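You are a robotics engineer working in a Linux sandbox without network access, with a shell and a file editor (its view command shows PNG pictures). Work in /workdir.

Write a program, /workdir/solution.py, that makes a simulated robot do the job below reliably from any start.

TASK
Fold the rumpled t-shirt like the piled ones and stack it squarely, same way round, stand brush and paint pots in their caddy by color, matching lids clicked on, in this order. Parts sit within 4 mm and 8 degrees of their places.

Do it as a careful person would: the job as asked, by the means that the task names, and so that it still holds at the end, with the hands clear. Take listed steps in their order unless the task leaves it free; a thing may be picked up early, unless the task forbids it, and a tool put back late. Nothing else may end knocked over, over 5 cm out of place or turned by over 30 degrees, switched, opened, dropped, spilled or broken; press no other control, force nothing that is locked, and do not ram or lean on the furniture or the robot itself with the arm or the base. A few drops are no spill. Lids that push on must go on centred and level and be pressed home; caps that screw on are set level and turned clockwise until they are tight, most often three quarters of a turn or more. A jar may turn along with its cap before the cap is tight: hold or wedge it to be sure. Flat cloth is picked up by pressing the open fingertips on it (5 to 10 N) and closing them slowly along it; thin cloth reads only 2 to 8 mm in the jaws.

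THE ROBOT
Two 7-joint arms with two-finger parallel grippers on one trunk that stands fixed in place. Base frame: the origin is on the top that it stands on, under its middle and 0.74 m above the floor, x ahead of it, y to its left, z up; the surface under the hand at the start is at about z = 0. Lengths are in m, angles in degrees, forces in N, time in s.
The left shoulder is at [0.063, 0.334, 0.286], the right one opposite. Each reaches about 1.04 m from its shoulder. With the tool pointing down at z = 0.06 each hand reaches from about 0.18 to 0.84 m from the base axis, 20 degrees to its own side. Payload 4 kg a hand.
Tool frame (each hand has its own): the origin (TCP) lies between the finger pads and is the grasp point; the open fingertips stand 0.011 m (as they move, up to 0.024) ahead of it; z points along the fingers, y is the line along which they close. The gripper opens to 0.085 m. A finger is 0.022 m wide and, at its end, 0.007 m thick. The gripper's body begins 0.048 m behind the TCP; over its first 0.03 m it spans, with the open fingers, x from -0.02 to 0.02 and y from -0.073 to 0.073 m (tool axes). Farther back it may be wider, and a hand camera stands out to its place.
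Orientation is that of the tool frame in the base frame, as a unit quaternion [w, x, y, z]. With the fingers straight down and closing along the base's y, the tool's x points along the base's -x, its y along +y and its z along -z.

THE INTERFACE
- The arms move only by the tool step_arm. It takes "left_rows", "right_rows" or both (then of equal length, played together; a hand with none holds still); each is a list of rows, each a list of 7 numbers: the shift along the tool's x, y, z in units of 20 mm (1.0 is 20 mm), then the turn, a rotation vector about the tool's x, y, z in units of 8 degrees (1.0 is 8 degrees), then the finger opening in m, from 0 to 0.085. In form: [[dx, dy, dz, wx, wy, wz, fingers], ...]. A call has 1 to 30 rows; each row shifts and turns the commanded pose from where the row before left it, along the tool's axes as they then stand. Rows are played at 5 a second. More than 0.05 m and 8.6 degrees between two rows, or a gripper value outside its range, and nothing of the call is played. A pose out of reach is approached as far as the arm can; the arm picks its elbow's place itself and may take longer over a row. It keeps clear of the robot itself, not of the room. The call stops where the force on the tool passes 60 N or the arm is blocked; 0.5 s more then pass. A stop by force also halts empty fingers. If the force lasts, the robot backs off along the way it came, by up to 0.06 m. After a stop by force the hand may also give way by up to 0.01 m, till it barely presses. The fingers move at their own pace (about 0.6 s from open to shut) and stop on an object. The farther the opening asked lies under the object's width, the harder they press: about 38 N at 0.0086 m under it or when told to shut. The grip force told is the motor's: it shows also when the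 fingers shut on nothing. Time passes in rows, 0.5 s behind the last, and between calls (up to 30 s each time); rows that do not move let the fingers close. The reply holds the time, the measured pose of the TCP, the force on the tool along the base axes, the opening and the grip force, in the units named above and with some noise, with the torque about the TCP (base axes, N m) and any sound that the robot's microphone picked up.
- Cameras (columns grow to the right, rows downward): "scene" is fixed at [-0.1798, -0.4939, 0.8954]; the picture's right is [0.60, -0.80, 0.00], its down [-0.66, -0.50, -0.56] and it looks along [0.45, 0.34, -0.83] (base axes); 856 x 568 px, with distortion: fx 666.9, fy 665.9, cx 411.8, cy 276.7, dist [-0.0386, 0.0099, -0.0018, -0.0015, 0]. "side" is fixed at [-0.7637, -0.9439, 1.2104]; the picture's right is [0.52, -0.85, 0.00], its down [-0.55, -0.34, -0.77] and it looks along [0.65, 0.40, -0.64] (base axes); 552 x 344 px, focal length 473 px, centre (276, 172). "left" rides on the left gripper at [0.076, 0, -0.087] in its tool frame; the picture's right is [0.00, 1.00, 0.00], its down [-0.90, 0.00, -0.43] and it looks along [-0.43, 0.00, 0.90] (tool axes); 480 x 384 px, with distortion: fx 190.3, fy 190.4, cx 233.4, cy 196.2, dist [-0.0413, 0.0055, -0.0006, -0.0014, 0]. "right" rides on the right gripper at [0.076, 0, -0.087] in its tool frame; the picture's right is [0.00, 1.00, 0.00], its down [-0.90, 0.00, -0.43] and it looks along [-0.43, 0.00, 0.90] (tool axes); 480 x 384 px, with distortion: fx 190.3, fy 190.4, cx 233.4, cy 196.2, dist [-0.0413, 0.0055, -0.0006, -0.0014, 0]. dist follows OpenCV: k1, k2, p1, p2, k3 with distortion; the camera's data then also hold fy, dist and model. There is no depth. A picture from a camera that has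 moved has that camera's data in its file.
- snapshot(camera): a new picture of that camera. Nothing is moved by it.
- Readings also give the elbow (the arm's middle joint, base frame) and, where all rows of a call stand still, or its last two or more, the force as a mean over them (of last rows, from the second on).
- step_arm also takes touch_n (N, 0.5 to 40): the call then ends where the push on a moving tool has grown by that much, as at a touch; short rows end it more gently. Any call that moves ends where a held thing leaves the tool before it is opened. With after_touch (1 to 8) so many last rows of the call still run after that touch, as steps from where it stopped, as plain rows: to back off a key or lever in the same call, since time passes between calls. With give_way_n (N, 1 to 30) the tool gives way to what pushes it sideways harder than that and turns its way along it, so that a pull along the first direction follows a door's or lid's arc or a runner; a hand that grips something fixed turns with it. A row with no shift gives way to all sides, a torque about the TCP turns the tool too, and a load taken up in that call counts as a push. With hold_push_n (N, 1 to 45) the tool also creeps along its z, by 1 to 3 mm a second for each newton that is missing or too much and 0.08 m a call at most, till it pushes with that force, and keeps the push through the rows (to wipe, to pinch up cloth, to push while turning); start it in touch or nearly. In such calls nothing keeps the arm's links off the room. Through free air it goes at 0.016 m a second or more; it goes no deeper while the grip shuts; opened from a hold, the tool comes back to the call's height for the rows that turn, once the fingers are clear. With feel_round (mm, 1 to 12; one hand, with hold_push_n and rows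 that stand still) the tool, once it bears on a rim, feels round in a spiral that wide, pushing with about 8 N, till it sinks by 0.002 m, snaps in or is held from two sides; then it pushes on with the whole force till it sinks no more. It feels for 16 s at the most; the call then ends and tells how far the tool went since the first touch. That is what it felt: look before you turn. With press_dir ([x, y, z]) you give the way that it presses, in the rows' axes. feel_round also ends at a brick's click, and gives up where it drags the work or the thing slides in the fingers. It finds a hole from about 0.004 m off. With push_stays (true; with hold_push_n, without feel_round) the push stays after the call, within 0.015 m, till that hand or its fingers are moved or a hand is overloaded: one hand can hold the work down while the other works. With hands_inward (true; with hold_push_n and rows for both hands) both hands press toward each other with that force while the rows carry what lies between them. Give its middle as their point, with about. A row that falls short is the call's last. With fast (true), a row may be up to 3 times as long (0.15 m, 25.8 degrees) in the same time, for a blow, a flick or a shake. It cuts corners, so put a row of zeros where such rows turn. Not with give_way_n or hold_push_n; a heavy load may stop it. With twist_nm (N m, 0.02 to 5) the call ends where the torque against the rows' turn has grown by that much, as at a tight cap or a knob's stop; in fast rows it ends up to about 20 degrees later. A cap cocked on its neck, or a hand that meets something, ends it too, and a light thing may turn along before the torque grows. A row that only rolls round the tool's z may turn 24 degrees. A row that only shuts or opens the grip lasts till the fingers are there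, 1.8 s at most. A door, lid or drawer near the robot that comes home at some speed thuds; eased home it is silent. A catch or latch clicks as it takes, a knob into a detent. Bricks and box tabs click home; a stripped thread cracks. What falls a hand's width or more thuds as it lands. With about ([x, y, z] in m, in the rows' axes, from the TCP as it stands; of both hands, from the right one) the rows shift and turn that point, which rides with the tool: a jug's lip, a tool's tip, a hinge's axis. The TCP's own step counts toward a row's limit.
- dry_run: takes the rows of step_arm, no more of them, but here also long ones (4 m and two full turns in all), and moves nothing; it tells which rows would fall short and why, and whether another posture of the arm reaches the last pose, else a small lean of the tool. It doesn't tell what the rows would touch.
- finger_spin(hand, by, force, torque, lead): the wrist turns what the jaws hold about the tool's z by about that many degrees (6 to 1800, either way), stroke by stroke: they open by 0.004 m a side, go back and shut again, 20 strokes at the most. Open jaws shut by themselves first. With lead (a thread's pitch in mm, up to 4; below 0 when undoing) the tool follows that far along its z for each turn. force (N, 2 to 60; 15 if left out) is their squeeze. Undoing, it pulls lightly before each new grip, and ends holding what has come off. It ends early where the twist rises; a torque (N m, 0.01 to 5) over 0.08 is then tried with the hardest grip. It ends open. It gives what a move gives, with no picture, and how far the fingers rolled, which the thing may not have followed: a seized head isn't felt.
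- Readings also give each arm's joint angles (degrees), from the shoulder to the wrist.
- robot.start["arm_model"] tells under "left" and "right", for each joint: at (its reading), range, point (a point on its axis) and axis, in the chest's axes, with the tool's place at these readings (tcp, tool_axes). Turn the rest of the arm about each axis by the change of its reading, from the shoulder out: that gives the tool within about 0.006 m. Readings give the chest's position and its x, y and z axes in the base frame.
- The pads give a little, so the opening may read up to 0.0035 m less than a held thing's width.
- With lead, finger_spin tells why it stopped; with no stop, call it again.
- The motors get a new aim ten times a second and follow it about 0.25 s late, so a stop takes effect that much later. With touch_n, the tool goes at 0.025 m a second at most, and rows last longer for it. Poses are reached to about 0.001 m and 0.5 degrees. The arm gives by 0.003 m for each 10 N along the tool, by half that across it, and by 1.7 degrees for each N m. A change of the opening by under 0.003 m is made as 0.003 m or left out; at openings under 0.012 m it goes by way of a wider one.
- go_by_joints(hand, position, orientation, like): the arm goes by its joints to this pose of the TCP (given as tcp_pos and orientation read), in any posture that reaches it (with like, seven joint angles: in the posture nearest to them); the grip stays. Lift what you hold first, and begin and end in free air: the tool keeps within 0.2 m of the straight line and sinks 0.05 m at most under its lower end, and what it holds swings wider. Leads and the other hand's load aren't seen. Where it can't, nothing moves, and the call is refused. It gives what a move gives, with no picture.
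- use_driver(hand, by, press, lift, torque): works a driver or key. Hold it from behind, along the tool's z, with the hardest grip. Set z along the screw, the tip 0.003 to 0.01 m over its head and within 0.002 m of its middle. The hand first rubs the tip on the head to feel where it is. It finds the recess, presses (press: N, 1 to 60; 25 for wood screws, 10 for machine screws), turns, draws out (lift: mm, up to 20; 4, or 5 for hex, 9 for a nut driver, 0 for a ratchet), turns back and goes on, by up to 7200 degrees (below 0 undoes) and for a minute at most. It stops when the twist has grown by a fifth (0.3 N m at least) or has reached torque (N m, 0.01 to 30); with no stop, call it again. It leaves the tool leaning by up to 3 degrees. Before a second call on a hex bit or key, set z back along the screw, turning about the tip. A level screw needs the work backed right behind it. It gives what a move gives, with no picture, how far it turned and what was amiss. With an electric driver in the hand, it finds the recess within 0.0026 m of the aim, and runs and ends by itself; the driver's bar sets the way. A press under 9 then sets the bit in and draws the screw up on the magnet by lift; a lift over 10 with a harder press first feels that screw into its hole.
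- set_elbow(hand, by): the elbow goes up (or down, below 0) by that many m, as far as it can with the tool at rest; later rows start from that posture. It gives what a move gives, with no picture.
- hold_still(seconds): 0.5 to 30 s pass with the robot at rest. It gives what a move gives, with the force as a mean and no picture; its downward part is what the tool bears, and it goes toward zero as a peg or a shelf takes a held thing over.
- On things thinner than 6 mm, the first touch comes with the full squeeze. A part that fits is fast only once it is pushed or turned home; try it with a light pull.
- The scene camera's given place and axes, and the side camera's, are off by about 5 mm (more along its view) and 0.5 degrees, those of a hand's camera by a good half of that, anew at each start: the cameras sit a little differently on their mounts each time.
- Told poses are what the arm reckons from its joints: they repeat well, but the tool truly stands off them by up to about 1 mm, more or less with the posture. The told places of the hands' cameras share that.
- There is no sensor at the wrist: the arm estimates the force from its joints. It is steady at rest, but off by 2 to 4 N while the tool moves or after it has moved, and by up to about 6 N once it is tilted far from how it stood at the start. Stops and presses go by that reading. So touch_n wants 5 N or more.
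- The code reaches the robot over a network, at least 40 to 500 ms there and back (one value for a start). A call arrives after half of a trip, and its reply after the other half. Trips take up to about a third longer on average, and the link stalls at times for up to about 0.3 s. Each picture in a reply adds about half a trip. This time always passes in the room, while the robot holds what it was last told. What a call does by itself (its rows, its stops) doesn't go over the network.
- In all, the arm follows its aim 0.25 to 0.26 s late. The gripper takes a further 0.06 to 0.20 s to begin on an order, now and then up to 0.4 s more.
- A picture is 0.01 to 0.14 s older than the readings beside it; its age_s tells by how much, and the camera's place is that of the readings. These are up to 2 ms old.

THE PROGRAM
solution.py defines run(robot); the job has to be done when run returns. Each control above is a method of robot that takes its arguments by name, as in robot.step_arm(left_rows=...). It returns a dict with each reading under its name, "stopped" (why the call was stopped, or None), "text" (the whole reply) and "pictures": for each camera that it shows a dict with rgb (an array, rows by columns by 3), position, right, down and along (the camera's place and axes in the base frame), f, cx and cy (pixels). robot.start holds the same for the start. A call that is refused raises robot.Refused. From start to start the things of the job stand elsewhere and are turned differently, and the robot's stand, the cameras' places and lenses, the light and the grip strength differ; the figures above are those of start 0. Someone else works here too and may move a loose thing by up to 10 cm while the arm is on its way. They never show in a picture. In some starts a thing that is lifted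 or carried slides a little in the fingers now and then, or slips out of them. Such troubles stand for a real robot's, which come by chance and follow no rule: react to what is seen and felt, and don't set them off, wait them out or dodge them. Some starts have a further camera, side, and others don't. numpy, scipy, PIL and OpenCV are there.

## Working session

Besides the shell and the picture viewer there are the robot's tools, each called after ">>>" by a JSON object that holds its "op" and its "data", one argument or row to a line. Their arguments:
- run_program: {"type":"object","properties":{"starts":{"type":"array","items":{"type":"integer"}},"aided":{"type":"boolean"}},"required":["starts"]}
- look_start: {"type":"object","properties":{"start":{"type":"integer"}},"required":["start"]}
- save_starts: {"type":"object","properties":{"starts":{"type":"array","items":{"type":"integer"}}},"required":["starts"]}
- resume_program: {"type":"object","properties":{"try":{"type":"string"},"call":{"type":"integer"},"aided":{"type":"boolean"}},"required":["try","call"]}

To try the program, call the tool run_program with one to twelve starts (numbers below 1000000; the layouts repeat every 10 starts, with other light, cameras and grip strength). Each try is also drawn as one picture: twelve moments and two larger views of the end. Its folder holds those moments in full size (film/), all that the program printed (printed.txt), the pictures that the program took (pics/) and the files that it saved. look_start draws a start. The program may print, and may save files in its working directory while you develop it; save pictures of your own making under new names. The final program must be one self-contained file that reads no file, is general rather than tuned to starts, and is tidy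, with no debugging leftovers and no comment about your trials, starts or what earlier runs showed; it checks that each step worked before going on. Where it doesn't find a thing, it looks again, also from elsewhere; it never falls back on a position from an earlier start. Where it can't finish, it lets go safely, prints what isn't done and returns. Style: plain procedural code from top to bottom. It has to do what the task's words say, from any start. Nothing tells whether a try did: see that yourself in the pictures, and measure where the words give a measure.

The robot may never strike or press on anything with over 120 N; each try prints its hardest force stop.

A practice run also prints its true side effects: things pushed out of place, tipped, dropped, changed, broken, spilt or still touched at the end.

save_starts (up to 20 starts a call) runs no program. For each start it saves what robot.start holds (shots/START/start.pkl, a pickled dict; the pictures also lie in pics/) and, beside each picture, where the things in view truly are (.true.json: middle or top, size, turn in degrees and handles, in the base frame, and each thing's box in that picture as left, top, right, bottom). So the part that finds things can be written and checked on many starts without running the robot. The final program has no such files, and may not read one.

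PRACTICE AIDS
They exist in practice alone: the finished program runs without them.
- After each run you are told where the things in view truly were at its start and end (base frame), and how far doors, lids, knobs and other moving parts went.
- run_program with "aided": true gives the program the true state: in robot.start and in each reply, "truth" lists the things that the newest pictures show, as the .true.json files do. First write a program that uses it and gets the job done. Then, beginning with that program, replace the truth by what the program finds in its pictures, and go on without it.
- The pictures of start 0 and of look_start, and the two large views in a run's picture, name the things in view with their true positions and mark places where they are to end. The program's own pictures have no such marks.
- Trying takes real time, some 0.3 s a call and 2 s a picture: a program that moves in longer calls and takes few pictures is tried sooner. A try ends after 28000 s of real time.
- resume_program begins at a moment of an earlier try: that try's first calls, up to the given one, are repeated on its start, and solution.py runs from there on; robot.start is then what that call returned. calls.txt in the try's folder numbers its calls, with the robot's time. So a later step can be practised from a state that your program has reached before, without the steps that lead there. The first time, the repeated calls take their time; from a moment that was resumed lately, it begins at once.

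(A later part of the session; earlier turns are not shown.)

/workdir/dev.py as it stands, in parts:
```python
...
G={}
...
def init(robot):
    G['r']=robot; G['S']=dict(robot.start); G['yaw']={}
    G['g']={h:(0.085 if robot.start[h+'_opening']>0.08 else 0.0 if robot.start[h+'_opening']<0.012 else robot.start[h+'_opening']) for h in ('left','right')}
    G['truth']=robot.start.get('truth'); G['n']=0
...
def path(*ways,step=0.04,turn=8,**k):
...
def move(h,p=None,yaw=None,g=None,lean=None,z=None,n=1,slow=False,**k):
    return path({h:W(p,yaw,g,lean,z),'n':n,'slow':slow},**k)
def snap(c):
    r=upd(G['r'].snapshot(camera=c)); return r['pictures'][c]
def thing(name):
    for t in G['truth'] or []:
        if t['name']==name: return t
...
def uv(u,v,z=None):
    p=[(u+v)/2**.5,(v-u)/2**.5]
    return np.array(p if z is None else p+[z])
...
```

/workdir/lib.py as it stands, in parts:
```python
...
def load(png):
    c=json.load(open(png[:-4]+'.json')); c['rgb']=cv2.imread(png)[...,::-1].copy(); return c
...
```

View /workdir/v/m.png

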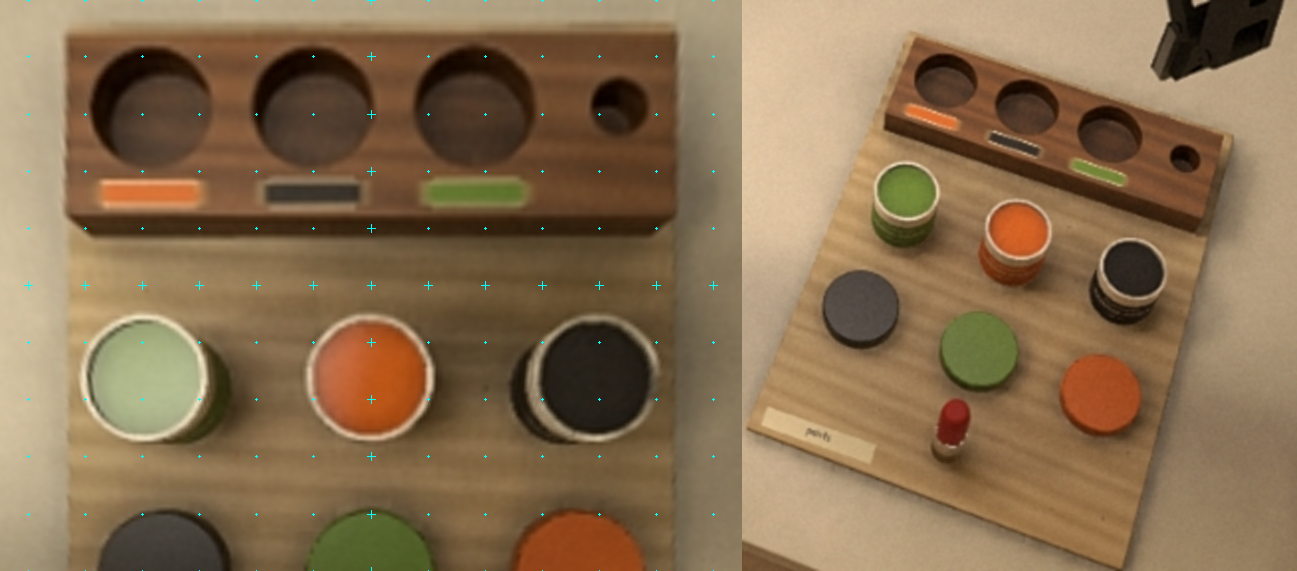

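```bash
cd /workdir && ls -la && cat lib.py && cat dev.py && cat show.py mont.py && ls runs
```

```text
total 56
drwxr-xr-x  8 agent agent 4096 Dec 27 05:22 .
drwxr-xr-x 22 root  root  4096 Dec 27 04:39 ..
drwxr-xr-x  2 agent agent 4096 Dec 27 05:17 __pycache__
-rw-r--r--  1 agent agent 6518 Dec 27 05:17 dev.py
-rw-r--r--  1 agent agent 2144 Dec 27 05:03 lib.py
-rw-r--r--  1 agent agent  569 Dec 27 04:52 mont.py
drwxr-xr-x  2 agent agent 4096 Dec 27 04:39 pics
drwxr-xr-x 17 agent agent 4096 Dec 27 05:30 runs
drwxr-xr-x 22 agent agent 4096 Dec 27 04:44 shots
-rw-r--r--  1 agent agent  641 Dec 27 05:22 show.py
-rw-r--r--  1 agent agent  692 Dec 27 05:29 solution.py
drwxr-xr-x  3 agent agent 4096 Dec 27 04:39 start0
drwxr-xr-x  2 agent agent 4096 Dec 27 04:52 v
import numpy as np, cv2, json, pickle
def project(cam, P):
    P=np.asarray(P,float)-np.asarray(cam['position'])
    z=P@np.asarray(cam['along']); x=P@np.asarray(cam['right'])/z; y=P@np.asarray(cam['down'])/z
    k1,k2,p1,p2,k3=cam.get('dist',[0]*5)
    r2=x*x+y*y; k=1+r2*(k1+r2*(k2+r2*k3))
    xd=x*k+2*p1*x*y+p2*(r2+2*x*x); yd=y*k+p1*(r2+2*y*y)+2*p2*x*y
    return np.stack([cam['f']*xd+cam['cx'], cam.get('fy',cam['f'])*yd+cam['cy']],-1), z
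def topdown(cam,x0,x1,y0,y1,res,z=0):
    xs=np.arange(x1,x0,-res); ys=np.arange(y1,y0,-res)
    X,Y=np.meshgrid(xs,ys,indexing='ij')
    uv,d=project(cam,np.stack([X,Y,np.full_like(X,z)],-1))
    uv[d<0.02]=-10
    return cv2.remap(cam['rgb'],uv[...,0].astype('f'),uv[...,1].astype('f'),cv2.INTER_CUBIC)
def grid(im,x0,x1,y0,y1,res,step=0.1):
    im=im.copy()
    for x in np.arange(np.ceil(x0/step)*step,x1,step):
        r=int((x1-x)/res); cv2.line(im,(0,r),(im.shape[1],r),(0,255,255),1); cv2.putText(im,f'{x:.2f}',(2,r-2),0,0.4,(255,255,255),1)
    for y in np.arange(np.ceil(y0/step)*step,y1,step):
        c=int((y1-y)/res); cv2.line(im,(c,0),(c,im.shape[0]),(0,255,255),1); cv2.putText(im,f'{y:.2f}',(c+2,12),0,0.4,(255,255,255),1)
    return im
def load(png):
    c=json.load(open(png[:-4]+'.json')); c['rgb']=cv2.imread(png)[...,::-1].copy(); return c
def save(name,rgb): cv2.imwrite(name,rgb[...,::-1])
def rect(cam,c,ang,w,h,res=0.001,z=0.004):
    """top view centred on c, 'up' along heading ang"""
    up=np.array([np.cos(np.radians(ang)),np.sin(np.radians(ang))]); rt=np.array([up[1],-up[0]])
    a=(np.arange(int(w/res))-w/res/2)*res; b=(h/res/2-np.arange(int(h/res)))*res
    P=np.array(c[:2])+a[None,:,None]*rt+b[:,None,None]*up
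    uv,d=project(cam,np.concatenate([P,np.full(P.shape[:2]+(1,),z)],-1)); uv[d<0.02]=-10
    return cv2.remap(cam['rgb'],uv[...,0].astype('f'),uv[...,1].astype('f'),cv2.INTER_CUBIC)
def ticks(im,res=0.001,step=0.05):
    im=im.copy(); H,W=im.shape[:2]; s=step/res
    for i in range(-20,21):
        for j in range(-20,21):
            cv2.drawMarker(im,(int(W/2+i*s),int(H/2+j*s)),(0,255,255),cv2.MARKER_CROSS,9 if i==0 or j==0 else 3)
    return im
import numpy as np, time, os, sys, cv2, builtins
from scipy.spatial.transform import Rotation as Rot
from lib import *
np.set_printoptions(precision=3, suppress=True, linewidth=200)
G={}
def log(*a):
    with open('log.txt','a') as f: builtins.print(*a,file=f)
BASE={'left':np.array([0.06,0.33]),'right':np.array([0.06,-0.33])}
def quatR(q): return Rot.from_quat([q[1],q[2],q[3],q[0]]).as_matrix()
def Rquat(R):
    q=Rot.from_matrix(R).as_quat(); return [float(q[3]),float(q[0]),float(q[1]),float(q[2])]
def dirv(a): return np.array([np.cos(np.radians(a)),np.sin(np.radians(a))])
def ang(v): return np.degrees(np.arctan2(v[1],v[0]))
def toolR(s):
    return Rot.from_rotvec(np.radians([s[5],-s[4],0])).as_matrix()@Rot.from_euler('z',s[3],degrees=True).as_matrix()@np.diag([-1.,1,-1])
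def heading(h,p):
    a=ang(np.array(p[:2])-BASE[h])
    return (a+225)%360-225 if h=='left' else (a+135)%360-135
def state(h):
    S=G['S']; p=np.array(S[h+'_tcp_pos']); R=quatR(S[h+'_orientation']); z=R[:,2]
    t=np.degrees(np.arccos(np.clip(-z[2],-1,1))); lean=z[:2]/max(np.hypot(*z[:2]),1e-9)*t
    R0=Rot.from_rotvec(np.radians([lean[1],-lean[0],0])).as_matrix().T@R
    yaw=ang(-R0[:2,0]); q=S[h+'_joint angles']
    guess=heading(h,p)+180+(q[6] if h=='right' else -q[6])
    if h in G['yaw']: guess=G['yaw'][h]
    yaw+=360*np.round((guess-yaw)/360)
    return np.array([*p,yaw,*lean,G['g'][h]])
def init(robot):
    G['r']=robot; G['S']=dict(robot.start); G['yaw']={}
    G['g']={h:(0.085 if robot.start[h+'_opening']>0.08 else 0.0 if robot.start[h+'_opening']<0.012 else robot.start[h+'_opening']) for h in ('left','right')}
    G['truth']=robot.start.get('truth'); G['n']=0
def upd(r):
    G['S'].update(r); G['n']+=1
    if r.get('truth'): G['truth']=r['truth']
    return r
def W(p=None,yaw=None,g=None,lean=None,z=None):
    s=np.full(7,np.nan)
    if p is not None: s[:len(p)]=p
    if z is not None: s[2]=z
    if yaw is not None: s[3]=yaw
    if lean is not None: s[4:6]=lean
    if g is not None: s[6]=g
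    return s
def row(a,b):
    Ra,Rb=toolR(a),toolR(b)
    return [float(x) for x in [*(Ra.T@(b[:3]-a[:3])/0.02),*(Rot.from_matrix(Ra.T@Rb).as_rotvec(degrees=True)/8),b[6]]]
def build(ways,step=0.04,turn=8):
    hands=[h for h in ('left','right') if any(h in w for w in ways)]
    cur={h:state(h) for h in hands}; rows={h:[] for h in hands}
    for w in ways:
        nxt={h:np.where(np.isnan(w[h]),cur[h],w[h]) if h in w else cur[h] for h in hands}
        n=w.get('n',1)
        for h in hands:
            d=nxt[h]-cur[h]
            n=max(n,int(np.ceil(np.linalg.norm(d[:3])/w.get('step',step)-1e-6)),int(np.ceil(np.linalg.norm(d[3:6])/turn-1e-6)))
        for h in hands:
            ss=np.linspace(cur[h],nxt[h],n+1)
            if not w.get('slow'): ss[:,6]=nxt[h][6]
            rows[h]+=[row(a,b) for a,b in zip(ss,ss[1:])]
        cur=nxt
    return rows,cur
def path(*ways,step=0.04,turn=8,**k):
    rows,cur=build(ways,step,turn)
    n=len(next(iter(rows.values()))); t=time.time()
    for i in range(0,n,30):
        r=upd(G['r'].step_arm(**{h+'_rows':rs[i:i+30] for h,rs in rows.items()},**k))
        for h in rows: G['yaw'].pop(h,None)
        if r['stopped']: log('  STOPPED',r['stopped'][:90]); break
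    for h in rows:
        G['g'][h]=cur[h][6]; s=state(h); e=s-cur[h]
        log(f"#{G['n']} t={r['time_s']} rt={time.time()-t:.0f} {h[0]} {s[:3]} y{s[3]:.0f} err {np.round(e[:3]*1000)} {np.linalg.norm(e[3:6]):.0f} F {r[h+'_wrist_force']} o {r[h+'_opening']} {r[h+'_gripper_force']} q {np.round(r[h+'_joint angles']).astype(int)}")
    extra=[l[:170] for l in r['text'].split('\n') if not l.startswith(('left_','right_','chest','time_s','stop')) and 'allow a turn' not in l]
    if extra: log('  TXT',extra)
    return r
def move(h,p=None,yaw=None,g=None,lean=None,z=None,n=1,slow=False,**k):
    return path({h:W(p,yaw,g,lean,z),'n':n,'slow':slow},**k)
def snap(c):
    r=upd(G['r'].snapshot(camera=c)); return r['pictures'][c]
def thing(name):
    for t in G['truth'] or []:
        if t['name']==name: return t
def shirt():
    t=thing('purple t-shirt'); log('  SHIRT',{k:v for k,v in t.items() if k not in('name','box','corners')} if t else None); return t
def dry(*ways,**k):
    rows,_=build(ways,**k)
    return G['r'].dry_run(**{h+'_rows':rs for h,rs in rows.items()})['text']
def hold(s): return upd(G['r'].hold_still(seconds=s))
def tip(g): return np.interp(g,[0,0.012,0.025,0.04,0.055,0.07,0.085],[0.0242,0.0245,0.0242,0.0227,0.0203,0.0165,0.0112])
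def pinch(pts,g=0.05,press=0.001,z0=0.,n=4):
    """hands are above their points"""
    path({h:W(p[:2],z=z0+tip(g)+0.012,g=g) for h,p in pts.items()},{**{h:W(z=z0+tip(g)-press) for h in pts},'step':0.007},
         *[{h:W(z=z0+tip(k)-press,g=k) for h in pts} for k in np.linspace(g,0,n+1)[1:]],{**{h:W() for h in pts},'n':1})
def startno(): return int(os.getcwd().split('start')[-1].split('_')[0])
def uv(u,v,z=None):
    p=[(u+v)/2**.5,(v-u)/2**.5]
    return np.array(p if z is None else p+[z])
def touv(p): return np.array([(p[0]-p[1])/2**.5,(p[0]+p[1])/2**.5])
def runno(): return int(os.path.basename(os.getcwd()).split('_')[0])
def low(g,lean):
    t=np.radians(np.linalg.norm(lean)); return tip(g)*np.cos(t)+0.011*np.sin(t)
def pinch2(pts,g=0.03,press=0.001,z0=0.,n=3,lean=(0,0)):
    """pts: where the fingertips' lowest edge is to be"""
    lean=np.array(lean,float); t=np.radians(np.linalg.norm(lean)); d=lean/max(np.linalg.norm(lean),1e-9)
    def at(p,k,up): return [*(np.array(p[:2])-d*(tip(k)*np.sin(t)-0.011*np.cos(t)*(t>0.1))),z0+low(k,lean)+up]
    return path({h:W(at(p,g,0.012),g=g,lean=lean) for h,p in pts.items()},{**{h:W(at(p,g,-press)) for h,p in pts.items()},'step':0.007},
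         *[{h:W(at(p,k,-press+0.0004*(i%2)),g=k) for h,p in pts.items()} for i,k in enumerate(list(np.linspace(g,0,n+1)[1:])+[0,0,0])])
def pinch3(pts,g=0.03,press=0.001,z0=0.):
    return path({h:W(p[:2],z=z0+tip(g)+0.012,g=g) for h,p in pts.items()},{**{h:W(z=z0+tip(g)-press) for h in pts},'step':0.007},
         {**{h:W(z=z0+0.0243-press,g=0) for h in pts},'n':1})
def arc(moves,lean=(0,0),n=10,hf=0.7,zend=0.012,z0=0.):
    ways=[]
    for t in np.linspace(0,1,n+1)[1:]:
        w={}
        for h,(a,b) in moves.items():
            r=np.linalg.norm(b-a)/2; s=(1-np.cos(np.pi*t))/2; L=np.array(lean,float)*t; la=np.radians(np.linalg.norm(L)); d=L/max(np.linalg.norm(L),1e-9)
            w[h]=W([*(a+(b-a)*s-d*0.024*np.sin(la)),z0+hf*r*np.sin(np.pi*t)+zend*t+0.024*np.cos(la)],lean=L)
        ways.append(w)
    return ways
import sys,glob
from lib import *
# show.py run cx cy ang w h z files(n last, kinds)
r=sys.argv[1]; cx,cy,an,w,h,z=map(float,sys.argv[2:8])
fs=sorted(f for f in glob.glob(f'runs/{r}*/pics/*.png'))[-int(sys.argv[8]):]
o=[]
for f in fs:
    c=load(f); H=400
    if 'left' in f or 'right' in f: im=ticks(rect(c,[cx,cy],an,w,h,h/H,z),h/H)
    else:
        p,_=project(c,[cx,cy,0.07]); s=int(c['f']*0.2/np.linalg.norm(np.array(c['position'])-[cx,cy,0]))
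        im=cv2.resize(cv2.getRectSubPix(c['rgb'],(2*s,2*s),tuple(map(float,p))),(H,H),interpolation=cv2.INTER_CUBIC)
    o.append(cv2.resize(im,(im.shape[1],H)))
save('v/m.png',np.hstack(o))
import sys,glob,cv2,numpy as np
# usage: mont.py out cols height files...
out,cols,H=sys.argv[1],int(sys.argv[2]),int(sys.argv[3])
ims=[]
for f in sys.argv[4:]:
    im=cv2.imread(f); im=cv2.resize(im,(int(im.shape[1]*H/im.shape[0]),H),interpolation=cv2.INTER_AREA if H<im.shape[0] else cv2.INTER_CUBIC)
    cv2.putText(im,f.split('/')[-1][:-4],(3,14),0,0.5,(0,255,255),1); ims.append(im)
rows=[np.hstack(ims[i:i+cols]) for i in range(0,len(ims),cols)]
W=max(r.shape[1] for r in rows)
cv2.imwrite(out,np.vstack([np.pad(r,((0,0),(0,W-r.shape[1]),(0,0))) for r in rows]))
002_start5
003_start0
004_start0
005_start0
005_start16
005_start6
005_start8
006_start6
007_start6
008_start6
009_start6
010_start6
011_start6
012_start6
013_start6
```

View /workdir/start0/pics/000_scene.png

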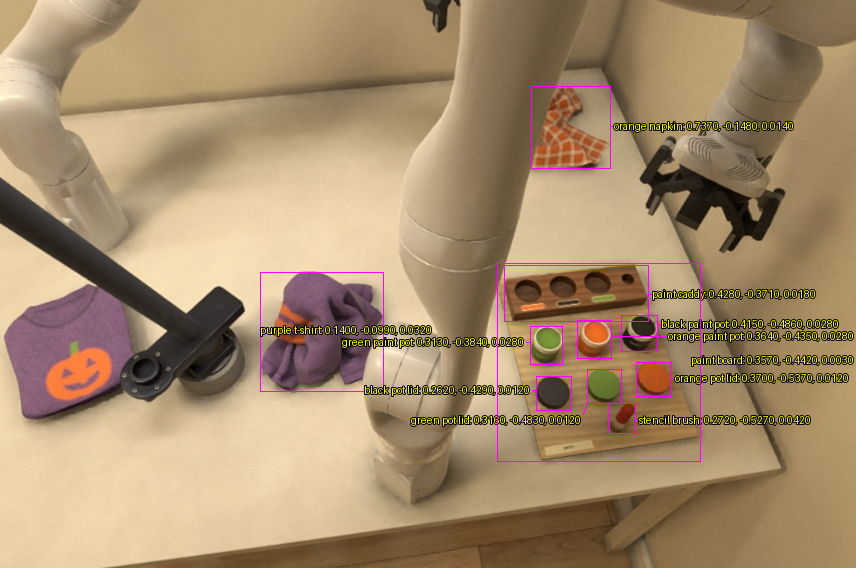

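```bash
cd /workdir && python3 -c "
import json,glob,numpy as np
for s in range(10):
    T={}
    for f in glob.glob(f'shots/{s}/pics/*.true.json'):
        d=json.load(open(f))
        d=d if isinstance(d,list) else d.get('things',d)
        for t in d: T[t['name']]=t
    if s==0:
        for k,t in T.items(): print({a:b for a,b in t.items() if a not in('box','corners')})
    o=[]
    for k in ('black pot lid','stencil brush','green paint pot','paint caddy'):
        if k in T:
            p=np.array(T[k].get('middle',T[k].get('top'))); d=p[:2]-[0.06,-0.33]
            o.append(f'{k[:9]} {p[:2]} r={np.hypot(*d):.3f} h={np.degrees(np.arctan2(d[1],d[0])):.0f}')
    print(s,' | '.join(o))
"; ls runs/003*/pics runs/004*/pics | head -60
```

```text
{'name': 'purple t-shirt', 'centre': [0.14, -0.099, 0.032], 'top_z': 0.115, 'own_corners': [[0.094, -0.18, 0.004], [0.162, -0.13, 0.001], [0.242, -0.096, 0.003], [0.052, -0.063, 0.009]], 'lies_open': 0.22, 'neck': [0.165, -0.012, 0.01]}
{'name': 'orange paint pot', 'centre': [0.364, -0.435, 0.028], 'size': [0.04, 0.04, 0.044], 'yaw': -45.0, 'tilt': 0, 'foot_top_z': [0.006, 0.05]}
{'name': 'black paint pot', 'centre': [0.415, -0.486, 0.028], 'size': [0.04, 0.04, 0.044], 'yaw': -45.0, 'tilt': 0, 'foot_top_z': [0.006, 0.05]}
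{'name': 'green paint pot', 'centre': [0.313, -0.384, 0.028], 'size': [0.04, 0.04, 0.044], 'yaw': -45.0, 'tilt': 0, 'foot_top_z': [0.006, 0.05]}
{'name': 'stencil brush', 'centre': [0.272, -0.527, 0.042], 'size': [0.018, 0.018, 0.072], 'yaw': -45.0, 'tilt': 0, 'foot_top_z': [0.006, 0.078]}
{'name': 'orange pot lid', 'centre': [0.37, -0.537, 0.012], 'size': [0.047, 0.047, 0.012], 'yaw': -45.0, 'tilt': 0, 'foot_top_z': [0.006, 0.018]}
{'name': 'black pot lid', 'centre': [0.262, -0.429, 0.012], 'size': [0.047, 0.047, 0.012], 'yaw': -45.0, 'tilt': 0, 'foot_top_z': [0.006, 0.018]}
{'name': 'green pot lid', 'centre': [0.316, -0.483, 0.012], 'size': [0.047, 0.047, 0.012], 'yaw': -45.0, 'tilt': 0, 'foot_top_z': [0.006, 0.018]}
{'name': 'paint caddy', 'centre': [0.428, -0.371, 0.018], 'size': [0.212, 0.064, 0.024], 'yaw': -45.0, 'tilt': 0, 'foot_top_z': [0.006, 0.03]}
{'name': 'paint board', 'centre': [0.357, -0.442, 0.003], 'size': [0.23, 0.3, 0.006], 'yaw': -45.0, 'tilt': 0, 'foot_top_z': [0.0, 0.006]}
{'name': 'orange napkin', 'centre': [0.737, -0.148, 0.014], 'top_z': 0.043, 'own_corners': [[0.801, -0.157, 0.001], [0.782, -0.065, 0.004], [0.633, -0.167, 0.001], [0.773, -0.258, 0.001]], 'lies_open': 0.34}
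runs/003_start0/pics:
000_left.json
000_left.png
000_right.json
000_right.png
000_scene.json
000_scene.png
000_side.json
000_side.png
002_left.json
002_left.png
004_right.json
004_right.png

runs/004_start0/pics:
000_left.json
000_left.png
000_right.json
000_right.png
000_scene.json
000_scene.png
000_side.json
000_side.png
004_left.json
004_left.png
007_left.json
007_left.png
014_right.json
014_right.png
015_scene.json
015_scene.png
016_side.json
016_side.png
018_right.json
018_right.png
019_scene.json
019_scene.pngTraceback (most recent call last):
  File "<string>", line 14, in <module>
    p=np.array(T[k].get('middle',T[k].get('top'))); d=p[:2]-[0.06,-0.33]
                                                      ~^^^^
IndexError: too many indices for array: array is 0-dimensional, but 1 were indexed
```

```bash
cd /workdir && python3 -c "
import json,glob,numpy as np
for s in range(20):
    T={}
    for f in glob.glob(f'shots/{s}/pics/*.true.json'):
        d=json.load(open(f))
        d=d if isinstance(d,list) else d.get('things',d)
        for t in d: T[t['name']]=t
    o=[]
    for k in ('black pot lid','stencil brush','green paint pot','paint caddy'):
        if k in T:
            p=np.array(T[k]['centre']); d=p[:2]-[0.06,-0.33]
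            o.append(f'{k[:9]} {p[:2]} r={np.hypot(*d):.3f} h={np.degrees(np.arctan2(d[1],d[0])):.0f}')
    print(s,' | '.join(o))
"; python3 mont.py v/m.png 2 384 runs/003_start0/pics/004_right.png runs/004_start0/pics/014_right.png
```

```text
0 black pot [ 0.262 -0.429] r=0.225 h=-26 | stencil b [ 0.272 -0.527] r=0.289 h=-43 | green pai [ 0.313 -0.384] r=0.259 h=-12 | paint cad [ 0.428 -0.371] r=0.370 h=-6
1 black pot [ 0.227 -0.465] r=0.215 h=-39 | stencil b [ 0.237 -0.562] r=0.292 h=-53 | green pai [ 0.278 -0.419] r=0.235 h=-22 | paint cad [ 0.392 -0.407] r=0.341 h=-13
2 black pot [ 0.192 -0.5  ] r=0.215 h=-52 | stencil b [ 0.202 -0.598] r=0.303 h=-62 | green pai [ 0.243 -0.455] r=0.222 h=-34
3 black pot [ 0.262 -0.5  ] r=0.264 h=-40 | stencil b [ 0.272 -0.598] r=0.342 h=-52 | green pai [ 0.313 -0.455] r=0.282 h=-26 | paint cad [ 0.428 -0.442] r=0.385 h=-17
4 black pot [ 0.262 -0.5  ] r=0.264 h=-40 | stencil b [ 0.272 -0.598] r=0.342 h=-52 | green pai [ 0.313 -0.455] r=0.282 h=-26 | paint cad [ 0.428 -0.442] r=0.385 h=-17
5 black pot [ 0.262 -0.429] r=0.225 h=-26 | stencil b [ 0.272 -0.527] r=0.289 h=-43 | green pai [ 0.313 -0.384] r=0.259 h=-12 | paint cad [ 0.428 -0.371] r=0.370 h=-6
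6 black pot [ 0.298 -0.465] r=0.274 h=-30 | stencil b [ 0.308 -0.562] r=0.340 h=-43 | green pai [ 0.349 -0.419] r=0.302 h=-17 | paint cad [ 0.463 -0.407] r=0.410 h=-11
7 black pot [ 0.192 -0.5  ] r=0.215 h=-52 | stencil b [ 0.202 -0.598] r=0.303 h=-62 | green pai [ 0.243 -0.455] r=0.222 h=-34
8 black pot [ 0.262 -0.429] r=0.225 h=-26 | stencil b [ 0.272 -0.527] r=0.289 h=-43 | green pai [ 0.313 -0.384] r=0.259 h=-12 | paint cad [ 0.428 -0.371] r=0.370 h=-6
9 black pot [ 0.192 -0.5  ] r=0.215 h=-52 | stencil b [ 0.202 -0.598] r=0.303 h=-62 | green pai [ 0.243 -0.455] r=0.222 h=-34
10 black pot [ 0.262 -0.429] r=0.225 h=-26 | stencil b [ 0.272 -0.527] r=0.289 h=-43 | green pai [ 0.313 -0.384] r=0.259 h=-12 | paint cad [ 0.428 -0.371] r=0.370 h=-6
11 black pot [ 0.227 -0.465] r=0.215 h=-39 | stencil b [ 0.237 -0.562] r=0.292 h=-53 | green pai [ 0.278 -0.419] r=0.235 h=-22 | paint cad [ 0.392 -0.407] r=0.341 h=-13
12 black pot [ 0.192 -0.5  ] r=0.215 h=-52 | stencil b [ 0.202 -0.598] r=0.303 h=-62 | green pai [ 0.243 -0.455] r=0.222 h=-34
13 black pot [ 0.262 -0.5  ] r=0.264 h=-40 | stencil b [ 0.272 -0.598] r=0.342 h=-52 | green pai [ 0.313 -0.455] r=0.282 h=-26 | paint cad [ 0.428 -0.442] r=0.385 h=-17
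14 black pot [ 0.262 -0.5  ] r=0.264 h=-40 | stencil b [ 0.272 -0.598] r=0.342 h=-52 | green pai [ 0.313 -0.455] r=0.282 h=-26 | paint cad [ 0.428 -0.442] r=0.385 h=-17
15 black pot [ 0.262 -0.429] r=0.225 h=-26 | stencil b [ 0.272 -0.527] r=0.289 h=-43 | green pai [ 0.313 -0.384] r=0.259 h=-12 | paint cad [ 0.428 -0.371] r=0.370 h=-6
16 black pot [ 0.298 -0.465] r=0.274 h=-30 | stencil b [ 0.308 -0.562] r=0.340 h=-43 | green pai [ 0.349 -0.419] r=0.302 h=-17 | paint cad [ 0.463 -0.407] r=0.410 h=-11
17 black pot [ 0.192 -0.5  ] r=0.215 h=-52 | stencil b [ 0.202 -0.598] r=0.303 h=-62 | green pai [ 0.243 -0.455] r=0.222 h=-34
18 black pot [ 0.262 -0.429] r=0.225 h=-26 | stencil b [ 0.272 -0.527] r=0.289 h=-43 | green pai [ 0.313 -0.384] r=0.259 h=-12 | paint cad [ 0.428 -0.371] r=0.370 h=-6
19 black pot [ 0.192 -0.5  ] r=0.215 h=-52 | stencil b [ 0.202 -0.598] r=0.303 h=-62 | green pai [ 0.243 -0.455] r=0.222 h=-34
```

View /workdir/v/m.png

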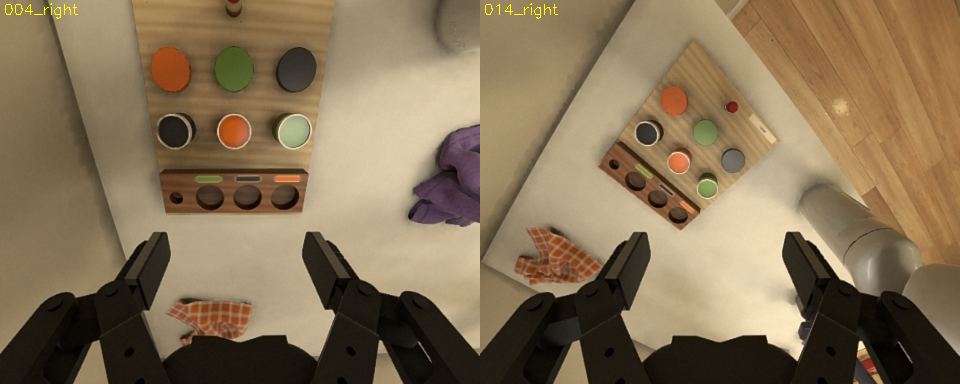

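```bash
cd /workdir && cat > solution.py <<'EOF'
import sys; sys.path.insert(0,'/workdir')
from dev import *
import json
def run(robot):
    init(robot)
    h='right'
    move(h,[0.36,-0.42,0.30],yaw=45,g=0.085)
    snap(h)
    b=np.array(thing('paint board')['centre'][:2])
    json.dump(G['truth'],open('truth.json','w'))
    for yaw,z,off in ((45,0.17,uv(0.0,0.06)),(135,0.17,uv(-0.02,0.02)),(225,0.17,uv(0.0,0.0)),(295,0.17,uv(0.04,0.0)),(295,0.11,uv(0.06,0.07)),(295,0.11,uv(0.06,-0.01))):
        move(h,[*(b+off),z],yaw=yaw)
        snap(h)
EOF
```

```text
(no output)
```

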